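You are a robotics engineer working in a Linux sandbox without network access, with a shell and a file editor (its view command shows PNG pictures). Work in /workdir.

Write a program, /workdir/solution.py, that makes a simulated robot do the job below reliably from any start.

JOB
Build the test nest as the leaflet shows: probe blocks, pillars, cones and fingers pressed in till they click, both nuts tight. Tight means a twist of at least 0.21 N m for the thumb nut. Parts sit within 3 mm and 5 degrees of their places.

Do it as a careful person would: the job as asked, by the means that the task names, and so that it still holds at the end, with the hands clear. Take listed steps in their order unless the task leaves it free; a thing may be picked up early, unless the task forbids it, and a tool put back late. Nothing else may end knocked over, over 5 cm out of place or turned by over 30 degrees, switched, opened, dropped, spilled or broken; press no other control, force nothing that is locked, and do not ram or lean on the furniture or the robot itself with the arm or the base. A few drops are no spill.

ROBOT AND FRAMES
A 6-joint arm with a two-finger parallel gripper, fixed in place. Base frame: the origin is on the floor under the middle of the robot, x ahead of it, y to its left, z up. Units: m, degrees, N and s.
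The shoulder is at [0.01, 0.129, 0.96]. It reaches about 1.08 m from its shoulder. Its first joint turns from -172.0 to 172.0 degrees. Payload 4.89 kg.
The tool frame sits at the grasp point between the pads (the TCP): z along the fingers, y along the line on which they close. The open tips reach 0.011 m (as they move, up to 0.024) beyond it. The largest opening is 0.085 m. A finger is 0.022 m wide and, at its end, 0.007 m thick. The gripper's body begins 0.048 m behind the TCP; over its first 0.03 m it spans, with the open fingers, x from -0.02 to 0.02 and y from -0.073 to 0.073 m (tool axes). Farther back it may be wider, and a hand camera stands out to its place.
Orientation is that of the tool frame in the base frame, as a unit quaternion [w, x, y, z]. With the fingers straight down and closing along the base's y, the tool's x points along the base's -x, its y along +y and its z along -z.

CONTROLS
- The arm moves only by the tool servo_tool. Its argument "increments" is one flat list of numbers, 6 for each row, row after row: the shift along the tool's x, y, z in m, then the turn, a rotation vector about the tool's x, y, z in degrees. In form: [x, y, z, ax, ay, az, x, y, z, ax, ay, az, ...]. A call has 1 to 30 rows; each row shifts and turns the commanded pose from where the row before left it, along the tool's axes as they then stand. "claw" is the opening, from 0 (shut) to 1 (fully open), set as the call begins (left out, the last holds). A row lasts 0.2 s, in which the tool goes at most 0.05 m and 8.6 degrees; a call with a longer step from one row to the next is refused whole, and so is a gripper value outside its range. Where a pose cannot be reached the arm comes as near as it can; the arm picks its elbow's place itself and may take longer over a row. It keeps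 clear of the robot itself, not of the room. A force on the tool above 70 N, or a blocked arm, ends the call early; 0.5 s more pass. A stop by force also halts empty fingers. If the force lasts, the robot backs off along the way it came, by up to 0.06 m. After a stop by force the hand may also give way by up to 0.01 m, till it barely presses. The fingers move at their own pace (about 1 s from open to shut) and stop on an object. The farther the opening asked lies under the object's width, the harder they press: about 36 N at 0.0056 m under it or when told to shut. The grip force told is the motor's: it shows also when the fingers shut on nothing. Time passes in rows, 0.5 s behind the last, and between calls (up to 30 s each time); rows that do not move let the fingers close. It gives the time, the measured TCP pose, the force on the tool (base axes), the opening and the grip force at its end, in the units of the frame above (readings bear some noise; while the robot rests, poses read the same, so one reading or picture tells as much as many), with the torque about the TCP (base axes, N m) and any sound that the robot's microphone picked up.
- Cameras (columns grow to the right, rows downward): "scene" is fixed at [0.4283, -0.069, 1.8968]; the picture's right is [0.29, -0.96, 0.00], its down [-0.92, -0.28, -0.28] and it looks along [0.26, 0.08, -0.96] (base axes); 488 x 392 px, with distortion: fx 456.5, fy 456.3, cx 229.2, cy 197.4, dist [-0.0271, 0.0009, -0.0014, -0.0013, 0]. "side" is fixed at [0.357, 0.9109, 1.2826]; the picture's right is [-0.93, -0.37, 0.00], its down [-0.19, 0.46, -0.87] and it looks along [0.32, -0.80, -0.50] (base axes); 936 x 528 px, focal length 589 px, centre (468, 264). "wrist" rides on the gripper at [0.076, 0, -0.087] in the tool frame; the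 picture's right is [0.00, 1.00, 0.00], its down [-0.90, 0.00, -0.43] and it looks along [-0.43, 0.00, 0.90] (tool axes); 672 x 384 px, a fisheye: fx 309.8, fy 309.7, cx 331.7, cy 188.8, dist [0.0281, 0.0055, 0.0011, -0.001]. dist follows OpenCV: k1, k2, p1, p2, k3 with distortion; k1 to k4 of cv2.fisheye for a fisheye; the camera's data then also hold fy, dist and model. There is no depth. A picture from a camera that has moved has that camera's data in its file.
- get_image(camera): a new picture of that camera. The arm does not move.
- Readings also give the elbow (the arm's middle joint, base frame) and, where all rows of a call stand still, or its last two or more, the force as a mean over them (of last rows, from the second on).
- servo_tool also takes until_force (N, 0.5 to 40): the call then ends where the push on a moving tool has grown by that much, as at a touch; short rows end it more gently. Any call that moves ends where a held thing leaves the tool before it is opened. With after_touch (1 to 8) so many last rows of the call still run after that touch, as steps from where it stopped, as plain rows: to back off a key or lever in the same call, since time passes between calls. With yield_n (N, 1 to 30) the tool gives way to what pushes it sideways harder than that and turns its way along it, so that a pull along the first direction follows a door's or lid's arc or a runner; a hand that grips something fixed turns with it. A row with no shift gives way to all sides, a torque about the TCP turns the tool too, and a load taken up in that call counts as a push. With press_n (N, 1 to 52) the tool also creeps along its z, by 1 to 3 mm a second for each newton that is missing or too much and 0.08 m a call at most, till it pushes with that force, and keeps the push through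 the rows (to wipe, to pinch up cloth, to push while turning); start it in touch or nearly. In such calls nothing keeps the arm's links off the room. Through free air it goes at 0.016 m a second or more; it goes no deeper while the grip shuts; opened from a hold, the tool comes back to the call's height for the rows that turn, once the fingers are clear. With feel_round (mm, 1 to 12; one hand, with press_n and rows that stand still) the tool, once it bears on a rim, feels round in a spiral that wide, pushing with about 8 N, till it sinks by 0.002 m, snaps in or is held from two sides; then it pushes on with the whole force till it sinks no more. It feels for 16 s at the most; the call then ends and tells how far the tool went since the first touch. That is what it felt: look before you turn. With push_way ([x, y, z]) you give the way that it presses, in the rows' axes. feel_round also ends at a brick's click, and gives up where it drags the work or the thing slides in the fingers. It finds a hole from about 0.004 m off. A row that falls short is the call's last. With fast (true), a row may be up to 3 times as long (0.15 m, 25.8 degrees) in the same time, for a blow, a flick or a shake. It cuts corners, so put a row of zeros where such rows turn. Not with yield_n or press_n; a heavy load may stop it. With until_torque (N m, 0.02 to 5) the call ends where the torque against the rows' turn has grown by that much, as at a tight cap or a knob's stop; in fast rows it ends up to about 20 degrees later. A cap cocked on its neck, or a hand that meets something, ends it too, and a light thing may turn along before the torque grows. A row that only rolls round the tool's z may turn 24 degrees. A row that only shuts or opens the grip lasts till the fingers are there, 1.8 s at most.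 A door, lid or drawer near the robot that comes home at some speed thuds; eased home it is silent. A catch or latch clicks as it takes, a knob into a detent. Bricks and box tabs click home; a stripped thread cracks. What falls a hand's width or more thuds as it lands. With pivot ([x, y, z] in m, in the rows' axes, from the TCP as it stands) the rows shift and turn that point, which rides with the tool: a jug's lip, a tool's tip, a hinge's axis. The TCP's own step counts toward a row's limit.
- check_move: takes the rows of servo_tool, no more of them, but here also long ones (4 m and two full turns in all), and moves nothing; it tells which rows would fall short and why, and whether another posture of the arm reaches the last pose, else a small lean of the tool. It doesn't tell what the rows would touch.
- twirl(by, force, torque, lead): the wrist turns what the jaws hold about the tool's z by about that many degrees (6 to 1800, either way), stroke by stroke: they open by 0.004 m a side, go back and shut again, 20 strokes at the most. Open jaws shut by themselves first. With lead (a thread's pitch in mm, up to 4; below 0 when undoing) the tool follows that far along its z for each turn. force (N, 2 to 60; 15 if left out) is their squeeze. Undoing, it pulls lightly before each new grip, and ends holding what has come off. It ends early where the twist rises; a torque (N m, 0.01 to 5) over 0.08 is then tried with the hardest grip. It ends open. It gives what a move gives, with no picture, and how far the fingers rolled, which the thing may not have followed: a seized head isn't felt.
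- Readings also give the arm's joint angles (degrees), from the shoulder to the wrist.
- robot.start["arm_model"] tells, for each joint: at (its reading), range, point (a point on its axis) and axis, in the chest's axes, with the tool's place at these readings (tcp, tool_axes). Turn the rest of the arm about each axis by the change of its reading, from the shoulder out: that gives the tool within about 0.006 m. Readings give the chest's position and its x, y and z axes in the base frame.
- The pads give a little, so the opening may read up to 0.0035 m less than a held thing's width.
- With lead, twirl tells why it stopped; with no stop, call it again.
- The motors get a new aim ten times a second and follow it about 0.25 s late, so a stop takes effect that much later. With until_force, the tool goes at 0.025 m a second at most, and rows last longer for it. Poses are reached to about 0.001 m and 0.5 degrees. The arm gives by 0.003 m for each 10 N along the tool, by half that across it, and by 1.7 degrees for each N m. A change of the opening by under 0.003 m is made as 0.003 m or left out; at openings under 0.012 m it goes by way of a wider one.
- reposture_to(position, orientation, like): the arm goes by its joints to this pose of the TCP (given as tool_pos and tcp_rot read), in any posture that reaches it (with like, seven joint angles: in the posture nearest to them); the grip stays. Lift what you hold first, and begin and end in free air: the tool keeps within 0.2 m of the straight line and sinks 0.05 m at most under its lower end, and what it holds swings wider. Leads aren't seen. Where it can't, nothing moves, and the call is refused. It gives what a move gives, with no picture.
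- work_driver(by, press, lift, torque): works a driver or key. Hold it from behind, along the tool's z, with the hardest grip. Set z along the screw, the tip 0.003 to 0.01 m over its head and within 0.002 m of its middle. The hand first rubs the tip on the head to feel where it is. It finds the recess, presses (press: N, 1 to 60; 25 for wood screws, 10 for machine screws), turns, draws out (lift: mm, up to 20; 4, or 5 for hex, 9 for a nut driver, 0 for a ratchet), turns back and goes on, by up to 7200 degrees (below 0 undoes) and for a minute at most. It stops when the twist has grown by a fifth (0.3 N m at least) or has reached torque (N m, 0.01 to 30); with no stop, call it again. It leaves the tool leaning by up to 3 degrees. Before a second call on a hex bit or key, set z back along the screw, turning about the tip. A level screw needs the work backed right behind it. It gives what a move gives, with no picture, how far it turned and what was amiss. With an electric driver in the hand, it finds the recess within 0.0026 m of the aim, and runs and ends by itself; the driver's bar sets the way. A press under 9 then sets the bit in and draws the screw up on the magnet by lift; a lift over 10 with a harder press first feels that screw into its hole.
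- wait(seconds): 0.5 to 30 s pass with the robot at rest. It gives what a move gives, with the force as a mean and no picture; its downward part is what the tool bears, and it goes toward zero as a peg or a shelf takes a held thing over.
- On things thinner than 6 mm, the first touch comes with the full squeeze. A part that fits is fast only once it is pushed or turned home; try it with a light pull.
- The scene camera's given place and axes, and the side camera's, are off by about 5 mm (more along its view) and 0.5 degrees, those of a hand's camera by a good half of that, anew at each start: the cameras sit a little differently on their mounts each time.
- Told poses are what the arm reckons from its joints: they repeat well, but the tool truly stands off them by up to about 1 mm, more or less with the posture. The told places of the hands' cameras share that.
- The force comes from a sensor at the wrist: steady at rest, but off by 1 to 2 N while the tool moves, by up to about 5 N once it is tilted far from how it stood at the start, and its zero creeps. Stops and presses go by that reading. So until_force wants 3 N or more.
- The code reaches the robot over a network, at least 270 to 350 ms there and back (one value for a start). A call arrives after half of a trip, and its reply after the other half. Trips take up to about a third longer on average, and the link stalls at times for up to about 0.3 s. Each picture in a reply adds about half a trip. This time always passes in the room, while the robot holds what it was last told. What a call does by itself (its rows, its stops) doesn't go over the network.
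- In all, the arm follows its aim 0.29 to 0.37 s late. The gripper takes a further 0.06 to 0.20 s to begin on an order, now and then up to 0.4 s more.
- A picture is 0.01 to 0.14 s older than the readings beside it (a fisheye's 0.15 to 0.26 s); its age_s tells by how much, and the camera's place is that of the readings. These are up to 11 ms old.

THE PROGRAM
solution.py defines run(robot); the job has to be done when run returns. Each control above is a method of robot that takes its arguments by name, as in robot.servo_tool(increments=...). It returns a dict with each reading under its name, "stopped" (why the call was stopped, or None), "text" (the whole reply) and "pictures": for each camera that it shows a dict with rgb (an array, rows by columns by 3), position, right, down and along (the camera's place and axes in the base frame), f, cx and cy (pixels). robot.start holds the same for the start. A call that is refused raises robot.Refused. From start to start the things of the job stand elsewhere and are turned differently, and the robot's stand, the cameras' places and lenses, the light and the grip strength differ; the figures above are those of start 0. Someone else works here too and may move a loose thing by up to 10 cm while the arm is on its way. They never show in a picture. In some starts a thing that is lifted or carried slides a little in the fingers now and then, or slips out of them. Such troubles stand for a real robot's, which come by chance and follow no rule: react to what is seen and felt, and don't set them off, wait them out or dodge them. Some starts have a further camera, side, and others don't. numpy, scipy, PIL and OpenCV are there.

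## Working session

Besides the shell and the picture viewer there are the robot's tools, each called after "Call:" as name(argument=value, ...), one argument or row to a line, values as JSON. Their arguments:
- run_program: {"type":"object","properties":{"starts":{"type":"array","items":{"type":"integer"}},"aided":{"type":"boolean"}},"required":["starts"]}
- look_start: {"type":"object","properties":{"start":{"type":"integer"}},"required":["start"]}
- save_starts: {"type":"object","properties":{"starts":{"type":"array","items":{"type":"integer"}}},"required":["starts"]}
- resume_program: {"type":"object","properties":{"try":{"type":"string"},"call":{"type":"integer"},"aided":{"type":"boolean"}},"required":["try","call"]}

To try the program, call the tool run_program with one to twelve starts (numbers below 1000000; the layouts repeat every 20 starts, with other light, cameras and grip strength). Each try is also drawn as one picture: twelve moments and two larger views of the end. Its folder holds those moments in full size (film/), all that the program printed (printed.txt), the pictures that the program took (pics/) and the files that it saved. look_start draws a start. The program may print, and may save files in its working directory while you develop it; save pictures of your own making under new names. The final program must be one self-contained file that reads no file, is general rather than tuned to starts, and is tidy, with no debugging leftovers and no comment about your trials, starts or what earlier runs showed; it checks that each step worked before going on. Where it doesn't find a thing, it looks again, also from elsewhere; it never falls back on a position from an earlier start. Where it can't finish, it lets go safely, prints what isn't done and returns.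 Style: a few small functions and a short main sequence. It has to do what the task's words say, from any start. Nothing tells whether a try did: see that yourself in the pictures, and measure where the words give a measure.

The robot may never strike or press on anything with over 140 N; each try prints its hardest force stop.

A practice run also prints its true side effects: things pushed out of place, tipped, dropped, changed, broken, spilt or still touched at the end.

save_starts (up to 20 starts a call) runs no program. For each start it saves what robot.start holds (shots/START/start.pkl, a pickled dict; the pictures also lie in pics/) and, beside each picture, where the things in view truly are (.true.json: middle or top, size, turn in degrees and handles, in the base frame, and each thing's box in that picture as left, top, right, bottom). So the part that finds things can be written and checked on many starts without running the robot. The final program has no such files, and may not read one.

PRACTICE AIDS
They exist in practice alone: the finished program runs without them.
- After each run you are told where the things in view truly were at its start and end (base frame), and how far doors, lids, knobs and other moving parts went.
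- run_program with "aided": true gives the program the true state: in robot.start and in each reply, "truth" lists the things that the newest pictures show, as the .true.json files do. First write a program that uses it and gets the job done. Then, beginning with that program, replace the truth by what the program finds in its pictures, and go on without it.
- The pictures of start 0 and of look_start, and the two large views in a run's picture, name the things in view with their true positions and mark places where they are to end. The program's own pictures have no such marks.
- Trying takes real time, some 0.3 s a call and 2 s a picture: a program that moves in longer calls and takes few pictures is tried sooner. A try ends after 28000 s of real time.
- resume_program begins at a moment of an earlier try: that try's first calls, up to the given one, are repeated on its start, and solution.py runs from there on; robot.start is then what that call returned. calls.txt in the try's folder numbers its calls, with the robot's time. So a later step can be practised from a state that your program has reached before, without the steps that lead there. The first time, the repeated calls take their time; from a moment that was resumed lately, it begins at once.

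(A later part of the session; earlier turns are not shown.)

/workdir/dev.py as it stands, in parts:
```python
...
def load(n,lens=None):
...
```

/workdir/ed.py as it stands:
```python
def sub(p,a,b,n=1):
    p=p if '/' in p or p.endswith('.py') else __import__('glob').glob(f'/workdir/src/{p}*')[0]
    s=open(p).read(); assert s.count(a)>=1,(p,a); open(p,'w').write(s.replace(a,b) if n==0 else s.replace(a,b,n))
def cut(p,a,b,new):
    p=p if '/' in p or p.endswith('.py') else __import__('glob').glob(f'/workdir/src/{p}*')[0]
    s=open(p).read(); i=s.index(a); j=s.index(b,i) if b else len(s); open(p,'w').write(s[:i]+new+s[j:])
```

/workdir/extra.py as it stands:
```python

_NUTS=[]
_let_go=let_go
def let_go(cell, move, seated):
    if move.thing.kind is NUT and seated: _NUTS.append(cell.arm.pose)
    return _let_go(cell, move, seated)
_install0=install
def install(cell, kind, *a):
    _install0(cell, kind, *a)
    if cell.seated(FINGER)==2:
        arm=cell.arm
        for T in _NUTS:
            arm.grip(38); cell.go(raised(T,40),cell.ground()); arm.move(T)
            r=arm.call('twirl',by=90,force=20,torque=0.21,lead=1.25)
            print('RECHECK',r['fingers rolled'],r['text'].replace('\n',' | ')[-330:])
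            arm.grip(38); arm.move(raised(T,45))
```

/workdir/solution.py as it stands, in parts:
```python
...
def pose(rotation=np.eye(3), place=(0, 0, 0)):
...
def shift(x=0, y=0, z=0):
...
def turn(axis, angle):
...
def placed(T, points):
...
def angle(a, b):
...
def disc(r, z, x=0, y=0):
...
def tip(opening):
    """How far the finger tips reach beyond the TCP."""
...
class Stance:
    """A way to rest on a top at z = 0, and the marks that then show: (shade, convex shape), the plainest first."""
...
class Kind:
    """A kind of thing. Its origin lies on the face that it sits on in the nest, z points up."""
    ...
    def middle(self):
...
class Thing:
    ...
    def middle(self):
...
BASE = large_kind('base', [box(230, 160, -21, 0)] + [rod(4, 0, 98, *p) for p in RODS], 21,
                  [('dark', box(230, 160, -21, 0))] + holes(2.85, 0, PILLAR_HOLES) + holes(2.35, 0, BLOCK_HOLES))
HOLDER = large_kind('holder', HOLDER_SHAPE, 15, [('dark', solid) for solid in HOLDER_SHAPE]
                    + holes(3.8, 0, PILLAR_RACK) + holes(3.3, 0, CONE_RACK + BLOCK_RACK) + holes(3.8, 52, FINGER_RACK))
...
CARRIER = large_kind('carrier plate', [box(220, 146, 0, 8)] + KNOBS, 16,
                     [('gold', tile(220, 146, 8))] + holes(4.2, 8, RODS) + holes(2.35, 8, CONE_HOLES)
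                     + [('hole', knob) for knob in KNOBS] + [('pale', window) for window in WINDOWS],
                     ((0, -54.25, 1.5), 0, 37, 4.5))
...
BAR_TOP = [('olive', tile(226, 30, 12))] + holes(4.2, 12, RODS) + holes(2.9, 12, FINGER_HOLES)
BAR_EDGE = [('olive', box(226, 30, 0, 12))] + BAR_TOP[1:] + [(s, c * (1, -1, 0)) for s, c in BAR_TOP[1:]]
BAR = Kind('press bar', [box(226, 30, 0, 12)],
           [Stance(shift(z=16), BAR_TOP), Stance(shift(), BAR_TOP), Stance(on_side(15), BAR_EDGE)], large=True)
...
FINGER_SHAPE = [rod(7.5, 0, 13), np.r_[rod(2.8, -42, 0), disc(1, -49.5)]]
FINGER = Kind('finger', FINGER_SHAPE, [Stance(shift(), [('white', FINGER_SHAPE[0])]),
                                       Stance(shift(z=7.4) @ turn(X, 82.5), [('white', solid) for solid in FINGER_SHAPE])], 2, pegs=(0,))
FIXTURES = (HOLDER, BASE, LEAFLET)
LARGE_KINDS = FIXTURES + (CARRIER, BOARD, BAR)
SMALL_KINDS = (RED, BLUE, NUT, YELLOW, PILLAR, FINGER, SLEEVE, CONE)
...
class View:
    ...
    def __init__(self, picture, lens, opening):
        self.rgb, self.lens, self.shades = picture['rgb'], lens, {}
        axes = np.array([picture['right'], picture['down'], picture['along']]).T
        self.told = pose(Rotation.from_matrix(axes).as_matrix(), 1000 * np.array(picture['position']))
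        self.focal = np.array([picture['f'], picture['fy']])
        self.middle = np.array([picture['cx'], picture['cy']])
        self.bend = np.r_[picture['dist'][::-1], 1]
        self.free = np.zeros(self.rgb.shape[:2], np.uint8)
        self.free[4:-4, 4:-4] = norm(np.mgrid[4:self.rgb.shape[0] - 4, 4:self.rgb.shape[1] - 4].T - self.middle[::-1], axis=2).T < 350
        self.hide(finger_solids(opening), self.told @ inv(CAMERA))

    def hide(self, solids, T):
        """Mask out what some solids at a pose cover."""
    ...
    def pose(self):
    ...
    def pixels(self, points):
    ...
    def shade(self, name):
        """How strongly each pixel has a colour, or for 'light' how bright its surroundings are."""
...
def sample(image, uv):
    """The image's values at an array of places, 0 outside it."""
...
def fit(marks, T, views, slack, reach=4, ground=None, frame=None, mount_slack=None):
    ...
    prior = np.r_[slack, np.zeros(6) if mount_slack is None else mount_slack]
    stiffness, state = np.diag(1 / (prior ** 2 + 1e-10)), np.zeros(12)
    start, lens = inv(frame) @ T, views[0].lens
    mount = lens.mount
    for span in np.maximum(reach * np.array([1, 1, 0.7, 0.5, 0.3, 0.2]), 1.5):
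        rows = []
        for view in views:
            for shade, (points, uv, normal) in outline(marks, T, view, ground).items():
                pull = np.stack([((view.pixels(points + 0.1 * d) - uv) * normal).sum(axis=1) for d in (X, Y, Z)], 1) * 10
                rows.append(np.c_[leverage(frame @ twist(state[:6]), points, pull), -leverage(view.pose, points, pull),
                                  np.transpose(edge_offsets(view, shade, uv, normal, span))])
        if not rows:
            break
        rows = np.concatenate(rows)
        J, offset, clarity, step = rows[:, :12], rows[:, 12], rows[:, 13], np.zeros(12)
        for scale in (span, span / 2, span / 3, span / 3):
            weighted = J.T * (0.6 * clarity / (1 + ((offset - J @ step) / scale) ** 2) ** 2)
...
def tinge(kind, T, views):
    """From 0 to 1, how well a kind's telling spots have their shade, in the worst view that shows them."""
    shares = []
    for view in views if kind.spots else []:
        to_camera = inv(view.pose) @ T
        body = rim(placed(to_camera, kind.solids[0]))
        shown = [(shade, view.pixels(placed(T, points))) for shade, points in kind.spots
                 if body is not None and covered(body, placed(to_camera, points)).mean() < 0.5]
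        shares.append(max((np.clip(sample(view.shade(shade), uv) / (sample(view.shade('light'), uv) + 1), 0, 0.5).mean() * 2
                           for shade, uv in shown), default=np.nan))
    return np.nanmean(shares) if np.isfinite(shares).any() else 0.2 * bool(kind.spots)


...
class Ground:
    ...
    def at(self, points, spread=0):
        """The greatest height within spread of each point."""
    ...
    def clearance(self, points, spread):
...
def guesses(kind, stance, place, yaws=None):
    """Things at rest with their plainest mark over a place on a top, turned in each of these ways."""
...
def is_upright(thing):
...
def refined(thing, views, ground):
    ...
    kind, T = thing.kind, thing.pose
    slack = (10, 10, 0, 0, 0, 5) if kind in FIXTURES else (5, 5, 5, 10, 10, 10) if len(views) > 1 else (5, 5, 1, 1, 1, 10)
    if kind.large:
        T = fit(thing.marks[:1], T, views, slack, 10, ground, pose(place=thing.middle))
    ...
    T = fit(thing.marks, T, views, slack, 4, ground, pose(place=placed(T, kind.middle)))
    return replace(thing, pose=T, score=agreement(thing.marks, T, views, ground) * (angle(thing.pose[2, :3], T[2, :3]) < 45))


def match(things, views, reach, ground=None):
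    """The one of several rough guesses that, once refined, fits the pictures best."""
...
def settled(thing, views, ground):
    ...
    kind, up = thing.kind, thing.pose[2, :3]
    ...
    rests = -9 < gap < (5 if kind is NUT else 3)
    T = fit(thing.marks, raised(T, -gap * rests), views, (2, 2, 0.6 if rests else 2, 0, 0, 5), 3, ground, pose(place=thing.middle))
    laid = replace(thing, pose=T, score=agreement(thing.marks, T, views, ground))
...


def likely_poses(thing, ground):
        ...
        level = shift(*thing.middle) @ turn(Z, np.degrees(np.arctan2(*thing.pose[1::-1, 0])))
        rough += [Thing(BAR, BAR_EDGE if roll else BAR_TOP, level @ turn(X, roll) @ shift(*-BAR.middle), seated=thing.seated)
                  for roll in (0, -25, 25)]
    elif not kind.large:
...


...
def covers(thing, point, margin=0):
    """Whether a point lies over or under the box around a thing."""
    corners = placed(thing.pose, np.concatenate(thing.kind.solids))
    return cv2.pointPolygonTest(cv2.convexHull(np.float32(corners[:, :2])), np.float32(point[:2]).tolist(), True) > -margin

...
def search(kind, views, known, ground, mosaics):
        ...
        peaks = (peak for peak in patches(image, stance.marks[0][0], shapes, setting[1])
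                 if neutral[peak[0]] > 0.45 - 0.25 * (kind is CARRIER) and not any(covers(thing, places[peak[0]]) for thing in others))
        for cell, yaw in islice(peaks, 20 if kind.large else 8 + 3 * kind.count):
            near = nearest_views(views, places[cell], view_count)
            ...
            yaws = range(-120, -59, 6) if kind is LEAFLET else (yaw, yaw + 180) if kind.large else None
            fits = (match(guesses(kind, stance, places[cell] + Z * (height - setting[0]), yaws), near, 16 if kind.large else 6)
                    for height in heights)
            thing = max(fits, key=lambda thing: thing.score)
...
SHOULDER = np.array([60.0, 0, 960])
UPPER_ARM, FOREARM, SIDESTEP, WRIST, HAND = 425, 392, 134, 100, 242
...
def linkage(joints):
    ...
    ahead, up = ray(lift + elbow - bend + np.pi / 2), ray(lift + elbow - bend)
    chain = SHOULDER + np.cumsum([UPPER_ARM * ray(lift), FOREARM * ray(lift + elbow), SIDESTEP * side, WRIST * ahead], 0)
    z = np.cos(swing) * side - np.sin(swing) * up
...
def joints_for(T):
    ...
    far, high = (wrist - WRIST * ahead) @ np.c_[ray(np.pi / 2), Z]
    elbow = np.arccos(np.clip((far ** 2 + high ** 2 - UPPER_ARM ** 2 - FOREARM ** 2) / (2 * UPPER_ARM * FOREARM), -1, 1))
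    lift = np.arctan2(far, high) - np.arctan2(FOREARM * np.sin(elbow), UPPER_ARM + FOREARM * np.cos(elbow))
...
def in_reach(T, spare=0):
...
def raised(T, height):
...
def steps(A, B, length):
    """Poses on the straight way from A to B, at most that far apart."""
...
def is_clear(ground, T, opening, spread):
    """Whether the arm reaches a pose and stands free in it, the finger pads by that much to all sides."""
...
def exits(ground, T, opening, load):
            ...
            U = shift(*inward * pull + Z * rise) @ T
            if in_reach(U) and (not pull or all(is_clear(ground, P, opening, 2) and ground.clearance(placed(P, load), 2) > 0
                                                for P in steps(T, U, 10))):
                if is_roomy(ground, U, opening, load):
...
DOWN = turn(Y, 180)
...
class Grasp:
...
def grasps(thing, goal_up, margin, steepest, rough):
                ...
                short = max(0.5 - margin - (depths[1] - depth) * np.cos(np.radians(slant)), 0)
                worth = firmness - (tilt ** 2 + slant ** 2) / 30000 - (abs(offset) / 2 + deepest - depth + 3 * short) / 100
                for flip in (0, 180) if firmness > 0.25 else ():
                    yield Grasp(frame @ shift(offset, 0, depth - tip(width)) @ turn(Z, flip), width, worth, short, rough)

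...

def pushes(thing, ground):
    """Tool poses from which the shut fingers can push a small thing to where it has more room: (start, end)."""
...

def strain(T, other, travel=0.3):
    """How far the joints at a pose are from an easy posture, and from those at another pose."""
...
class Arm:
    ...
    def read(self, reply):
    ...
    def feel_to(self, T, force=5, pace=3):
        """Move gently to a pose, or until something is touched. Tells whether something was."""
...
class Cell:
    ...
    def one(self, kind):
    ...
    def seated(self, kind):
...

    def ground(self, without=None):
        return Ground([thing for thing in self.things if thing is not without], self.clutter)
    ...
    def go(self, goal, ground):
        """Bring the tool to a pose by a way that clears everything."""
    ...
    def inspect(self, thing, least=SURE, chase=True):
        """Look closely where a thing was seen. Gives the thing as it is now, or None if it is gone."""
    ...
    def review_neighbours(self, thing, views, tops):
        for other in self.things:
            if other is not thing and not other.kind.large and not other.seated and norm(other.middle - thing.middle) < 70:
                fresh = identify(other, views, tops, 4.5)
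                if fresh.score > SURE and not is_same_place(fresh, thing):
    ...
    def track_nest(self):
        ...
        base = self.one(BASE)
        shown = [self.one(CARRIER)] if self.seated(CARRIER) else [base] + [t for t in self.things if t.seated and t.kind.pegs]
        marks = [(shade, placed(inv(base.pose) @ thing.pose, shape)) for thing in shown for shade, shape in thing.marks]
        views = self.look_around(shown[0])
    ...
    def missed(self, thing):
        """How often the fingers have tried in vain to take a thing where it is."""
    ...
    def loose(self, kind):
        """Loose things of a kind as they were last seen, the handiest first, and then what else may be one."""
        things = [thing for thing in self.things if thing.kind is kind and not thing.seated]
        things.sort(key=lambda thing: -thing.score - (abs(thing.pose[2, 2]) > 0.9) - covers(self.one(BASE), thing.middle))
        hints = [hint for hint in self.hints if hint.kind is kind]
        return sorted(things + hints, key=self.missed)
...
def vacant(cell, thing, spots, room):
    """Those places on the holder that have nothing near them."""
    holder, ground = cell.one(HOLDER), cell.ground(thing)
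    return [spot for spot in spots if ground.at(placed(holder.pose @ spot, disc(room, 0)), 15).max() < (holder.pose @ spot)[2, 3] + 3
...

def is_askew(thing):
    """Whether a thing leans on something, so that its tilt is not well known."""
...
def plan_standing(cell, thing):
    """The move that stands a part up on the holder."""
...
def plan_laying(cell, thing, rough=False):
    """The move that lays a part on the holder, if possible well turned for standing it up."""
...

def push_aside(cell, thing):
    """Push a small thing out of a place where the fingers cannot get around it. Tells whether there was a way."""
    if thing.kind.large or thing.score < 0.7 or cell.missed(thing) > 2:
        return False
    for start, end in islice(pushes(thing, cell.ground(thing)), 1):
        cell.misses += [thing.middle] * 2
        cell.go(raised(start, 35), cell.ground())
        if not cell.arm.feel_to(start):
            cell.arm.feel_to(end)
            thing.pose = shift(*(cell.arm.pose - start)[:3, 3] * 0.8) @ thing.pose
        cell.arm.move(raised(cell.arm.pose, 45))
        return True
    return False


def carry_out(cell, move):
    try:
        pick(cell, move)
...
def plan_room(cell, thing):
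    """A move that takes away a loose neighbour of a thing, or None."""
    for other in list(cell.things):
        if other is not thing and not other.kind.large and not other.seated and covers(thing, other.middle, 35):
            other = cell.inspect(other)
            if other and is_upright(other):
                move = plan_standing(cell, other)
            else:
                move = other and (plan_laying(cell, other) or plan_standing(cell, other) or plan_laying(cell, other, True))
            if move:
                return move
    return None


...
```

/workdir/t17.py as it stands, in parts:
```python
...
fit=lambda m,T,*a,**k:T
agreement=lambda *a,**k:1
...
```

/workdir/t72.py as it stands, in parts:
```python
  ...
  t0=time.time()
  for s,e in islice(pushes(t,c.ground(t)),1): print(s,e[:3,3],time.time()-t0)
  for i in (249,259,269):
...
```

```bash
cd /workdir; cat > e32.py <<'EOF'
from ed import *
sub('d_','8 + 3 * kind.count','8 + 12 * kind.count')
cut('b_parts',"FINGER = Kind('finger'","FIXTURES =",'''FINGER = Kind('finger', FINGER_SHAPE,
              [Stance(shift(), [('white', FINGER_SHAPE[0])]),
               Stance(shift(z=7.4) @ turn(X, 82.5), [('white', solid) for solid in FINGER_SHAPE])], 2, pegs=(0,))
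''')
cut('c_',"        self.free = np.zeros(self.rgb","        self.hide(finger_solids",'''        rows, columns = np.indices(self.rgb.shape[:2])
        in_circle = np.hypot(columns - self.middle[0], rows - self.middle[1]) < 350
        self.free = np.pad(np.uint8(in_circle)[4:-4, 4:-4], 4)
''')
sub('c_',"pull = np.stack([((view.pixels(points + 0.1 * d) - uv) * normal).sum(axis=1) for d in (X, Y, Z)], 1) * 10",
 "pull = 10 * np.stack([((view.pixels(points + d / 10) - uv) * normal).sum(1) for d in (X, Y, Z)], 1)")
cut('c_',"        shares.append(max((np.clip(","    return np.nanmean(shares)",'''        ratios = [sample(view.shade(shade), uv) / (sample(view.shade('light'), uv) + 1) for shade, uv in shown]
        shares.append(max((np.clip(2 * ratio, 0, 1).mean() for ratio in ratios), default=np.nan))
''')
sub('d_',"    slack = (10, 10, 0, 0, 0, 5) if kind in FIXTURES else (5, 5, 5, 10, 10, 10) if len(views) > 1 else (5, 5, 1, 1, 1, 10)\n",
'''    loose = (5, 5, 5, 10, 10, 10) if len(views) > 1 else (5, 5, 1, 1, 1, 10)
    slack = (10, 10, 0, 0, 0, 5) if kind in FIXTURES else loose
''')
sub('d_',"    return replace(thing, pose=T, score=agreement(thing.marks, T, views, ground) * (angle(thing.pose[2, :3], T[2, :3]) < 45))",
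'''    same_way_up = angle(thing.pose[2, :3], T[2, :3]) < 45
    return replace(thing, pose=T, score=agreement(thing.marks, T, views, ground) * same_way_up)''')
sub('d_',"    T = fit(thing.marks, raised(T, -gap * rests), views, (2, 2, 0.6 if rests else 2, 0, 0, 5), 3, ground, pose(place=thing.middle))",
'''    slack = (2, 2, 0.6 if rests else 2, 0, 0, 5)
    T = fit(thing.marks, raised(T, -gap * rests), views, slack, 3, ground, pose(place=thing.middle))''')
sub('d_','''        rough += [Thing(BAR, BAR_EDGE if roll else BAR_TOP, level @ turn(X, roll) @ shift(*-BAR.middle), seated=thing.seated)
                  for roll in (0, -25, 25)]''','''        rough += [replace(thing, marks=BAR_EDGE if roll else BAR_TOP, pose=level @ turn(X, roll) @ shift(*-BAR.middle))
                  for roll in (0, -25, 25)]''')
sub('d_','''    corners = placed(thing.pose, np.concatenate(thing.kind.solids))
    return cv2.pointPolygonTest(cv2.convexHull(np.float32(corners[:, :2])), np.float32(point[:2]).tolist(), True) > -margin''',
'''    hull = cv2.convexHull(np.float32(placed(thing.pose, np.concatenate(thing.kind.solids))[:, :2]))
    return cv2.pointPolygonTest(hull, np.float32(point[:2]).tolist(), True) > -margin''')
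sub('d_','''                 if neutral[peak[0]] > 0.45 - 0.25 * (kind is CARRIER) and not any(covers(thing, places[peak[0]]) for thing in others))''',
'''                 if neutral[peak[0]] > 0.45 - 0.25 * (kind is CARRIER)
                 and not any(covers(thing, places[peak[0]]) for thing in others))''')
sub('d_','''            fits = (match(guesses(kind, stance, places[cell] + Z * (height - setting[0]), yaws), near, 16 if kind.large else 6)
                    for height in heights)''','''            spots = [places[cell] + Z * (height - setting[0]) for height in heights]
            fits = [match(guesses(kind, stance, spot, yaws), near, 16 if kind.large else 6) for spot in spots]''')
sub('e_',"    chain = SHOULDER + np.cumsum([UPPER_ARM * ray(lift), FOREARM * ray(lift + elbow), SIDESTEP * side, WRIST * ahead], 0)",
'''    links = UPPER_ARM * ray(lift), FOREARM * ray(lift + elbow), SIDESTEP * side, WRIST * ahead
    chain = SHOULDER + np.cumsum(links, axis=0)''')
sub('e_',"    elbow = np.arccos(np.clip((far ** 2 + high ** 2 - UPPER_ARM ** 2 - FOREARM ** 2) / (2 * UPPER_ARM * FOREARM), -1, 1))",
'''    stretch = (far ** 2 + high ** 2 - UPPER_ARM ** 2 - FOREARM ** 2) / (2 * UPPER_ARM * FOREARM)
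    elbow = np.arccos(np.clip(stretch, -1, 1))''')
sub('e_','''            if in_reach(U) and (not pull or all(is_clear(ground, P, opening, 2) and ground.clearance(placed(P, load), 2) > 0
                                                for P in steps(T, U, 10))):''','''            if in_reach(U) and all(is_clear(ground, P, opening, 2) and ground.clearance(placed(P, load), 2) > 0
                                   for P in (steps(T, U, 10) if pull else ())):''')
sub('f_','''                worth = firmness - (tilt ** 2 + slant ** 2) / 30000 - (abs(offset) / 2 + deepest - depth + 3 * short) / 100
                for flip in (0, 180) if firmness > 0.25 else ():
                    yield Grasp(frame @ shift(offset, 0, depth - tip(width)) @ turn(Z, flip), width, worth, short, rough)''',
'''                cost = (tilt ** 2 + slant ** 2) / 30000 + (abs(offset) / 2 + deepest - depth + 3 * short) / 100
                hold = frame @ shift(offset, 0, depth - tip(width))
                for flip in (0, 180) if firmness > 0.25 else ():
                    yield Grasp(hold @ turn(Z, flip), width, firmness - cost, short, rough)''')
cut('f_','def pushes(','def strain(','''def choose_push(thing, ground):
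    """Tool poses between which the shut fingers push a small thing to where it has more room, or None."""
    corners = placed(thing.pose, np.concatenate(thing.kind.solids))
    floor, run = corners[:, 2].min(), np.arange(8, 41, 8)[:, None]
    ways = [turn(Z, heading)[:3, 0] for heading in range(0, 360, 10)]
    ways = [way for way in ways if abs(ground.at(thing.middle + run * way, 4) - floor).max() < 4]
    ways.sort(key=lambda way: ground.at(thing.middle + 40 * way + disc(35, 0), 15).mean())
    for way, tilt, side, yaw in product(ways, (0, 20, -20), (0, 6, -6), (90, -90, 0, 180)):
        across, behind = np.cross(Z, way), ((thing.middle - corners) @ way).max() + 17
        frame = pose(np.c_[way, across, Z], (*(thing.middle - behind * way + side * across)[:2], floor + 3))
        start = frame @ turn(Z, yaw) @ DOWN @ turn(Y, tilt) @ shift(z=-tip(0) - abs(tilt) / 5)
        end = shift(*way * 45) @ start
        if all(is_clear(ground, raised(T, up), 0, 2) for T in (start, *steps(start, end, 15)) for up in (0, 45)):
            return start, end
    return None


''')
cut('i_','def push_aside(','def carry_out(','''def push_aside(cell, thing):
    """Push a small thing out of a place where the fingers cannot get around it. Tells whether there was a way."""
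    worth_trying = not thing.kind.large and thing.score >= 0.7 and cell.missed(thing) < 3
    push = worth_trying and choose_push(thing, cell.ground(thing))
    if not push:
        return False
    arm, (start, end) = cell.arm, push
    cell.misses += [thing.middle] * 2
    cell.go(raised(start, 35), cell.ground())
    if not arm.feel_to(start):
        arm.feel_to(end)
        thing.pose = shift(*(arm.pose - start)[:3, 3] * 0.8) @ thing.pose
    arm.move(raised(arm.pose, 45))
    return True


''')
sub('h_','''        for other in self.things:
            if other is not thing and not other.kind.large and not other.seated and norm(other.middle - thing.middle) < 70:
''','''        for other in self.small_and_loose(without=thing):
            if norm(other.middle - thing.middle) < 70:
''')
sub('h_','''    def ground(self, without=None):''','''    def small_and_loose(self, without):
        return [thing for thing in self.things if not (thing is without or thing.kind.large or thing.seated)]

    def ground(self, without=None):''')
sub('z_','''    for other in list(cell.things):
        if other is not thing and not other.kind.large and not other.seated and covers(thing, other.middle, 35):
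            other = cell.inspect(other)
            if other and is_upright(other):
                move = plan_standing(cell, other)
            else:
                move = other and (plan_laying(cell, other) or plan_standing(cell, other) or plan_laying(cell, other, True))
            if move:
                return move
    return None
''','''    for other in cell.small_and_loose(without=thing):
        other = covers(thing, other.middle, 35) and cell.inspect(other)
        if not other:
            continue
        if is_upright(other):
            move = plan_standing(cell, other)
        else:
            move = plan_laying(cell, other) or plan_standing(cell, other) or plan_laying(cell, other, rough=True)
        if move:
            return move
    return None
''')
sub('h_','''        shown = [self.one(CARRIER)] if self.seated(CARRIER) else [base] + [t for t in self.things if t.seated and t.kind.pegs]
''','''        pressed_in = [thing for thing in self.things if thing.seated and thing.kind.pegs]
        shown = [self.one(CARRIER)] if self.seated(CARRIER) else [base] + pressed_in
''')
sub('h_','''        things = [thing for thing in self.things if thing.kind is kind and not thing.seated]
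        things.sort(key=lambda thing: -thing.score - (abs(thing.pose[2, 2]) > 0.9) - covers(self.one(BASE), thing.middle))
''','''        things, base = [thing for thing in self.things if thing.kind is kind and not thing.seated], self.one(BASE)
        things.sort(key=lambda thing: -thing.score - (abs(thing.pose[2, 2]) > 0.9) - covers(base, thing.middle))
''')
cut('i_','''    holder, ground = cell.one(HOLDER), cell.ground(thing)''','def is_askew','''    ground, poses = cell.ground(thing), [cell.one(HOLDER).pose @ spot for spot in spots]
    return [spot for spot, T in zip(spots, poses)
            if ground.at(placed(T, disc(room, 0)), 15).max() < T[2, 3] + 3 and norm(T[:2, 3] - thing.middle[:2]) > 5]


''')
EOF
python e32.py && python build.py final && awk 'length>120{print FILENAME": "FNR": "length}' solution.py; export OMP_NUM_THREADS=1
python - <<'EOF'
import pickle,glob,numpy as np
old={};new={}
exec(''.join(open(f).read() for f in sorted(glob.glob('/workdir/src_023/*.py'))),old.__setitem__('__name__','__main__') or old)
exec(open('/workdir/solution.py').read(),new.__setitem__('__name__','__main__') or new)
p=pickle.load(open('/workdir/shots/3/start.pkl','rb'))['pictures']['wrist']
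a,b=[m['View'](p,m['Lens'](),20) for m in (old,new)]
print('mask equal',(a.free==b.free).all(),b.free.dtype,b.free.flags.c_contiguous)
EOF
sed -i 's/for s,e in islice(pushes(t,c.ground(t)),1):/for s,e in [choose_push(t,c.ground(t))]:/' t72.py
(timeout 550 python t17.py 4 8 13 > o1.txt &  (timeout 200 python t72.py; timeout 100 python t71.py | tail -7; timeout 200 python t73.py 023) > o2.txt; wait); cat o1.txt o2.txt
```

```text
mask equal True uint8 True
4: scan 18 cal 8 v8 v8 v8 v8 v8 v8 t1698 moves32 pics176 cpu54s
8: scan 18 cal 8 v8 v8 v8 v8 v8 v8 t1937 moves39 pics197 cpu64s
13: scan 18 cal 8 v8 v8 v8 t1588 moves31 pics147 cpu59s
cone [745.  164.6 745.6] tilt90 sc0.87 None 5.52365255355835
[[ -0.93  -0.17  -0.34 755.72]
 [ -0.16   0.98  -0.06 192.76]
 [  0.34   0.    -0.94 768.39]
 [  0.     0.     0.     1.  ]] [763.53 148.44 768.39] 0.37609386444091797
thumb nut [ 802.8 -258.9  750.1] tilt33 sc0.93 ('set_down', '', 'w30 worth0.74 spread5', array([-0.2 , -0.98, -0.  ]), array([-0.34,  0.07, -0.94]), array([ 816.44, -261.65,  764.89]))
thumb nut [ 802.8 -258.9  750.4] tilt33 sc0.93 ('set_down', '', 'w30 worth0.74 spread5', array([-0.15, -0.99,  0.  ]), array([-0.34,  0.05, -0.94]), array([ 816.49, -261.01,  765.18]))
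thumb nut [ 800.3 -259.2  751.3] tilt45 sc0.91 ('set_down', '', 'w30 worth0.71 spread5', array([-0.07, -1.  , -0.  ]), array([-0.34,  0.02, -0.94]), array([ 814.32, -260.16,  766.34]))
cone [671.4 368.4 771.8] tilt0 sc0.94 ('press_in', '', 'w12 worth0.54 spread5', array([-0.51,  0.86, -0.  ]), array([ 0., -0., -1.]), array([671.39, 368.37, 788.07]))
cone [671.  368.3 772.2] tilt0 sc0.93 ('press_in', '', 'w12 worth0.54 spread5', array([-0.27,  0.96, -0.  ]), array([ 0., -0., -1.]), array([671.02, 368.31, 788.54]))
cone [671.3 368.4 771.5] tilt0 sc0.93 ('press_in', '', 'w12 worth0.54 spread5', array([-0.88,  0.48, -0.  ]), array([ 0., -0., -1.]), array([671.29, 368.38, 787.81]))
press bar [593.7 -92.  753.3] tilt32 sc0.84 ('set_down', True, 'w18 worth0.92 spread5', array([ 0.64, -0.01, -0.76]), array([574.72, -91.6 , 770.54])) 1s
press bar [593.7 -92.  754. ] tilt37 sc0.84 ('set_down', True, 'w18 worth0.96 spread5', array([ 0.58, -0.01, -0.82]), array([579.18, -91.69, 768.82])) 1s
press bar [593.7 -92.  754.7] tilt42 sc0.84 ('set_down', False, 'w12 worth0.92 spread5', array([ 0.74, -0.01, -0.67]), array([580.59, -91.25, 766.52])) 0s
press bar [593.7 -92.  755.3] tilt47 sc0.84 ('set_down', False, 'w12 worth0.94 spread5', array([ 0.68, -0.01, -0.73]), array([581.69, -91.27, 768.16])) 0s
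press bar [593.7 -92.  755.8] tilt52 sc0.84 ('set_down', False, 'w12 worth0.95 spread5', array([ 0.62, -0.01, -0.79]), array([582.87, -91.29, 769.6 ])) 0s
press bar [593.7 -92.  756.1] tilt57 sc0.84 ('set_down', False, 'w12 worth0.95 spread5', array([ 0.55, -0.01, -0.84]), array([584.13, -91.31, 770.82])) 0s
press bar [593.7 -92.  756.4] tilt67 sc0.84 ('set_down', False, 'w12 worth0.95 spread5', array([ 0.39, -0.01, -0.92]), array([586.84, -91.36, 772.55])) 0s
023_start121 130 cone [562.5 427.5 764.9] tilt0 sc0.93 => cone [562.5 427.5 764.9] tilt180 sc0.93 1
023_start128 179 thumb nut [552.5 456.4 761.3] tilt0 sc0.87 => thumb nut [552.4 455.7 763.9] tilt1 sc0.94 1
023_start129 108 cone [694.9 139.5 746. ] tilt90 sc0.78 => cone [694.3 139.4 743.7] tilt92 sc0.86 1
023_start129 195 thumb nut [703.6 253.1 764.1] tilt0 sc0.95 => thumb nut [704.2 252.7 761.2] tilt0 sc0.87 1
186 25.82253670692444
```

```bash
cd /workdir; python build.py final; cp solution.py final_024.py; md5sum solution.py; tail -22 solution.py
```

```text
d7e26cdd30c1620c2cb9895db5f1b95a  solution.py

def find_things(cell):
    for stagger in (0, 50, -50, 25, -25):
        try:
            return cell.survey(stagger)
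        except Setback as setback:
            print(f'Looking again: {setback}.')
    raise Unfinished('the base, the holder and the leaflet were not all found')


def run(robot):
    cell, done = Cell(robot), 0
    try:
        find_things(cell)
        for step in STEPS:
            install(cell, *step)
            done += 1
        print('The test nest is built.')
    except Unfinished as reason:
        print(f'Stopped: {reason}. Not fitted: {", ".join(kind.name for kind, _, _ in STEPS[done:])}.')
    with suppress(Setback):
        cell.arm.move(raised(cell.arm.pose, 80))
```

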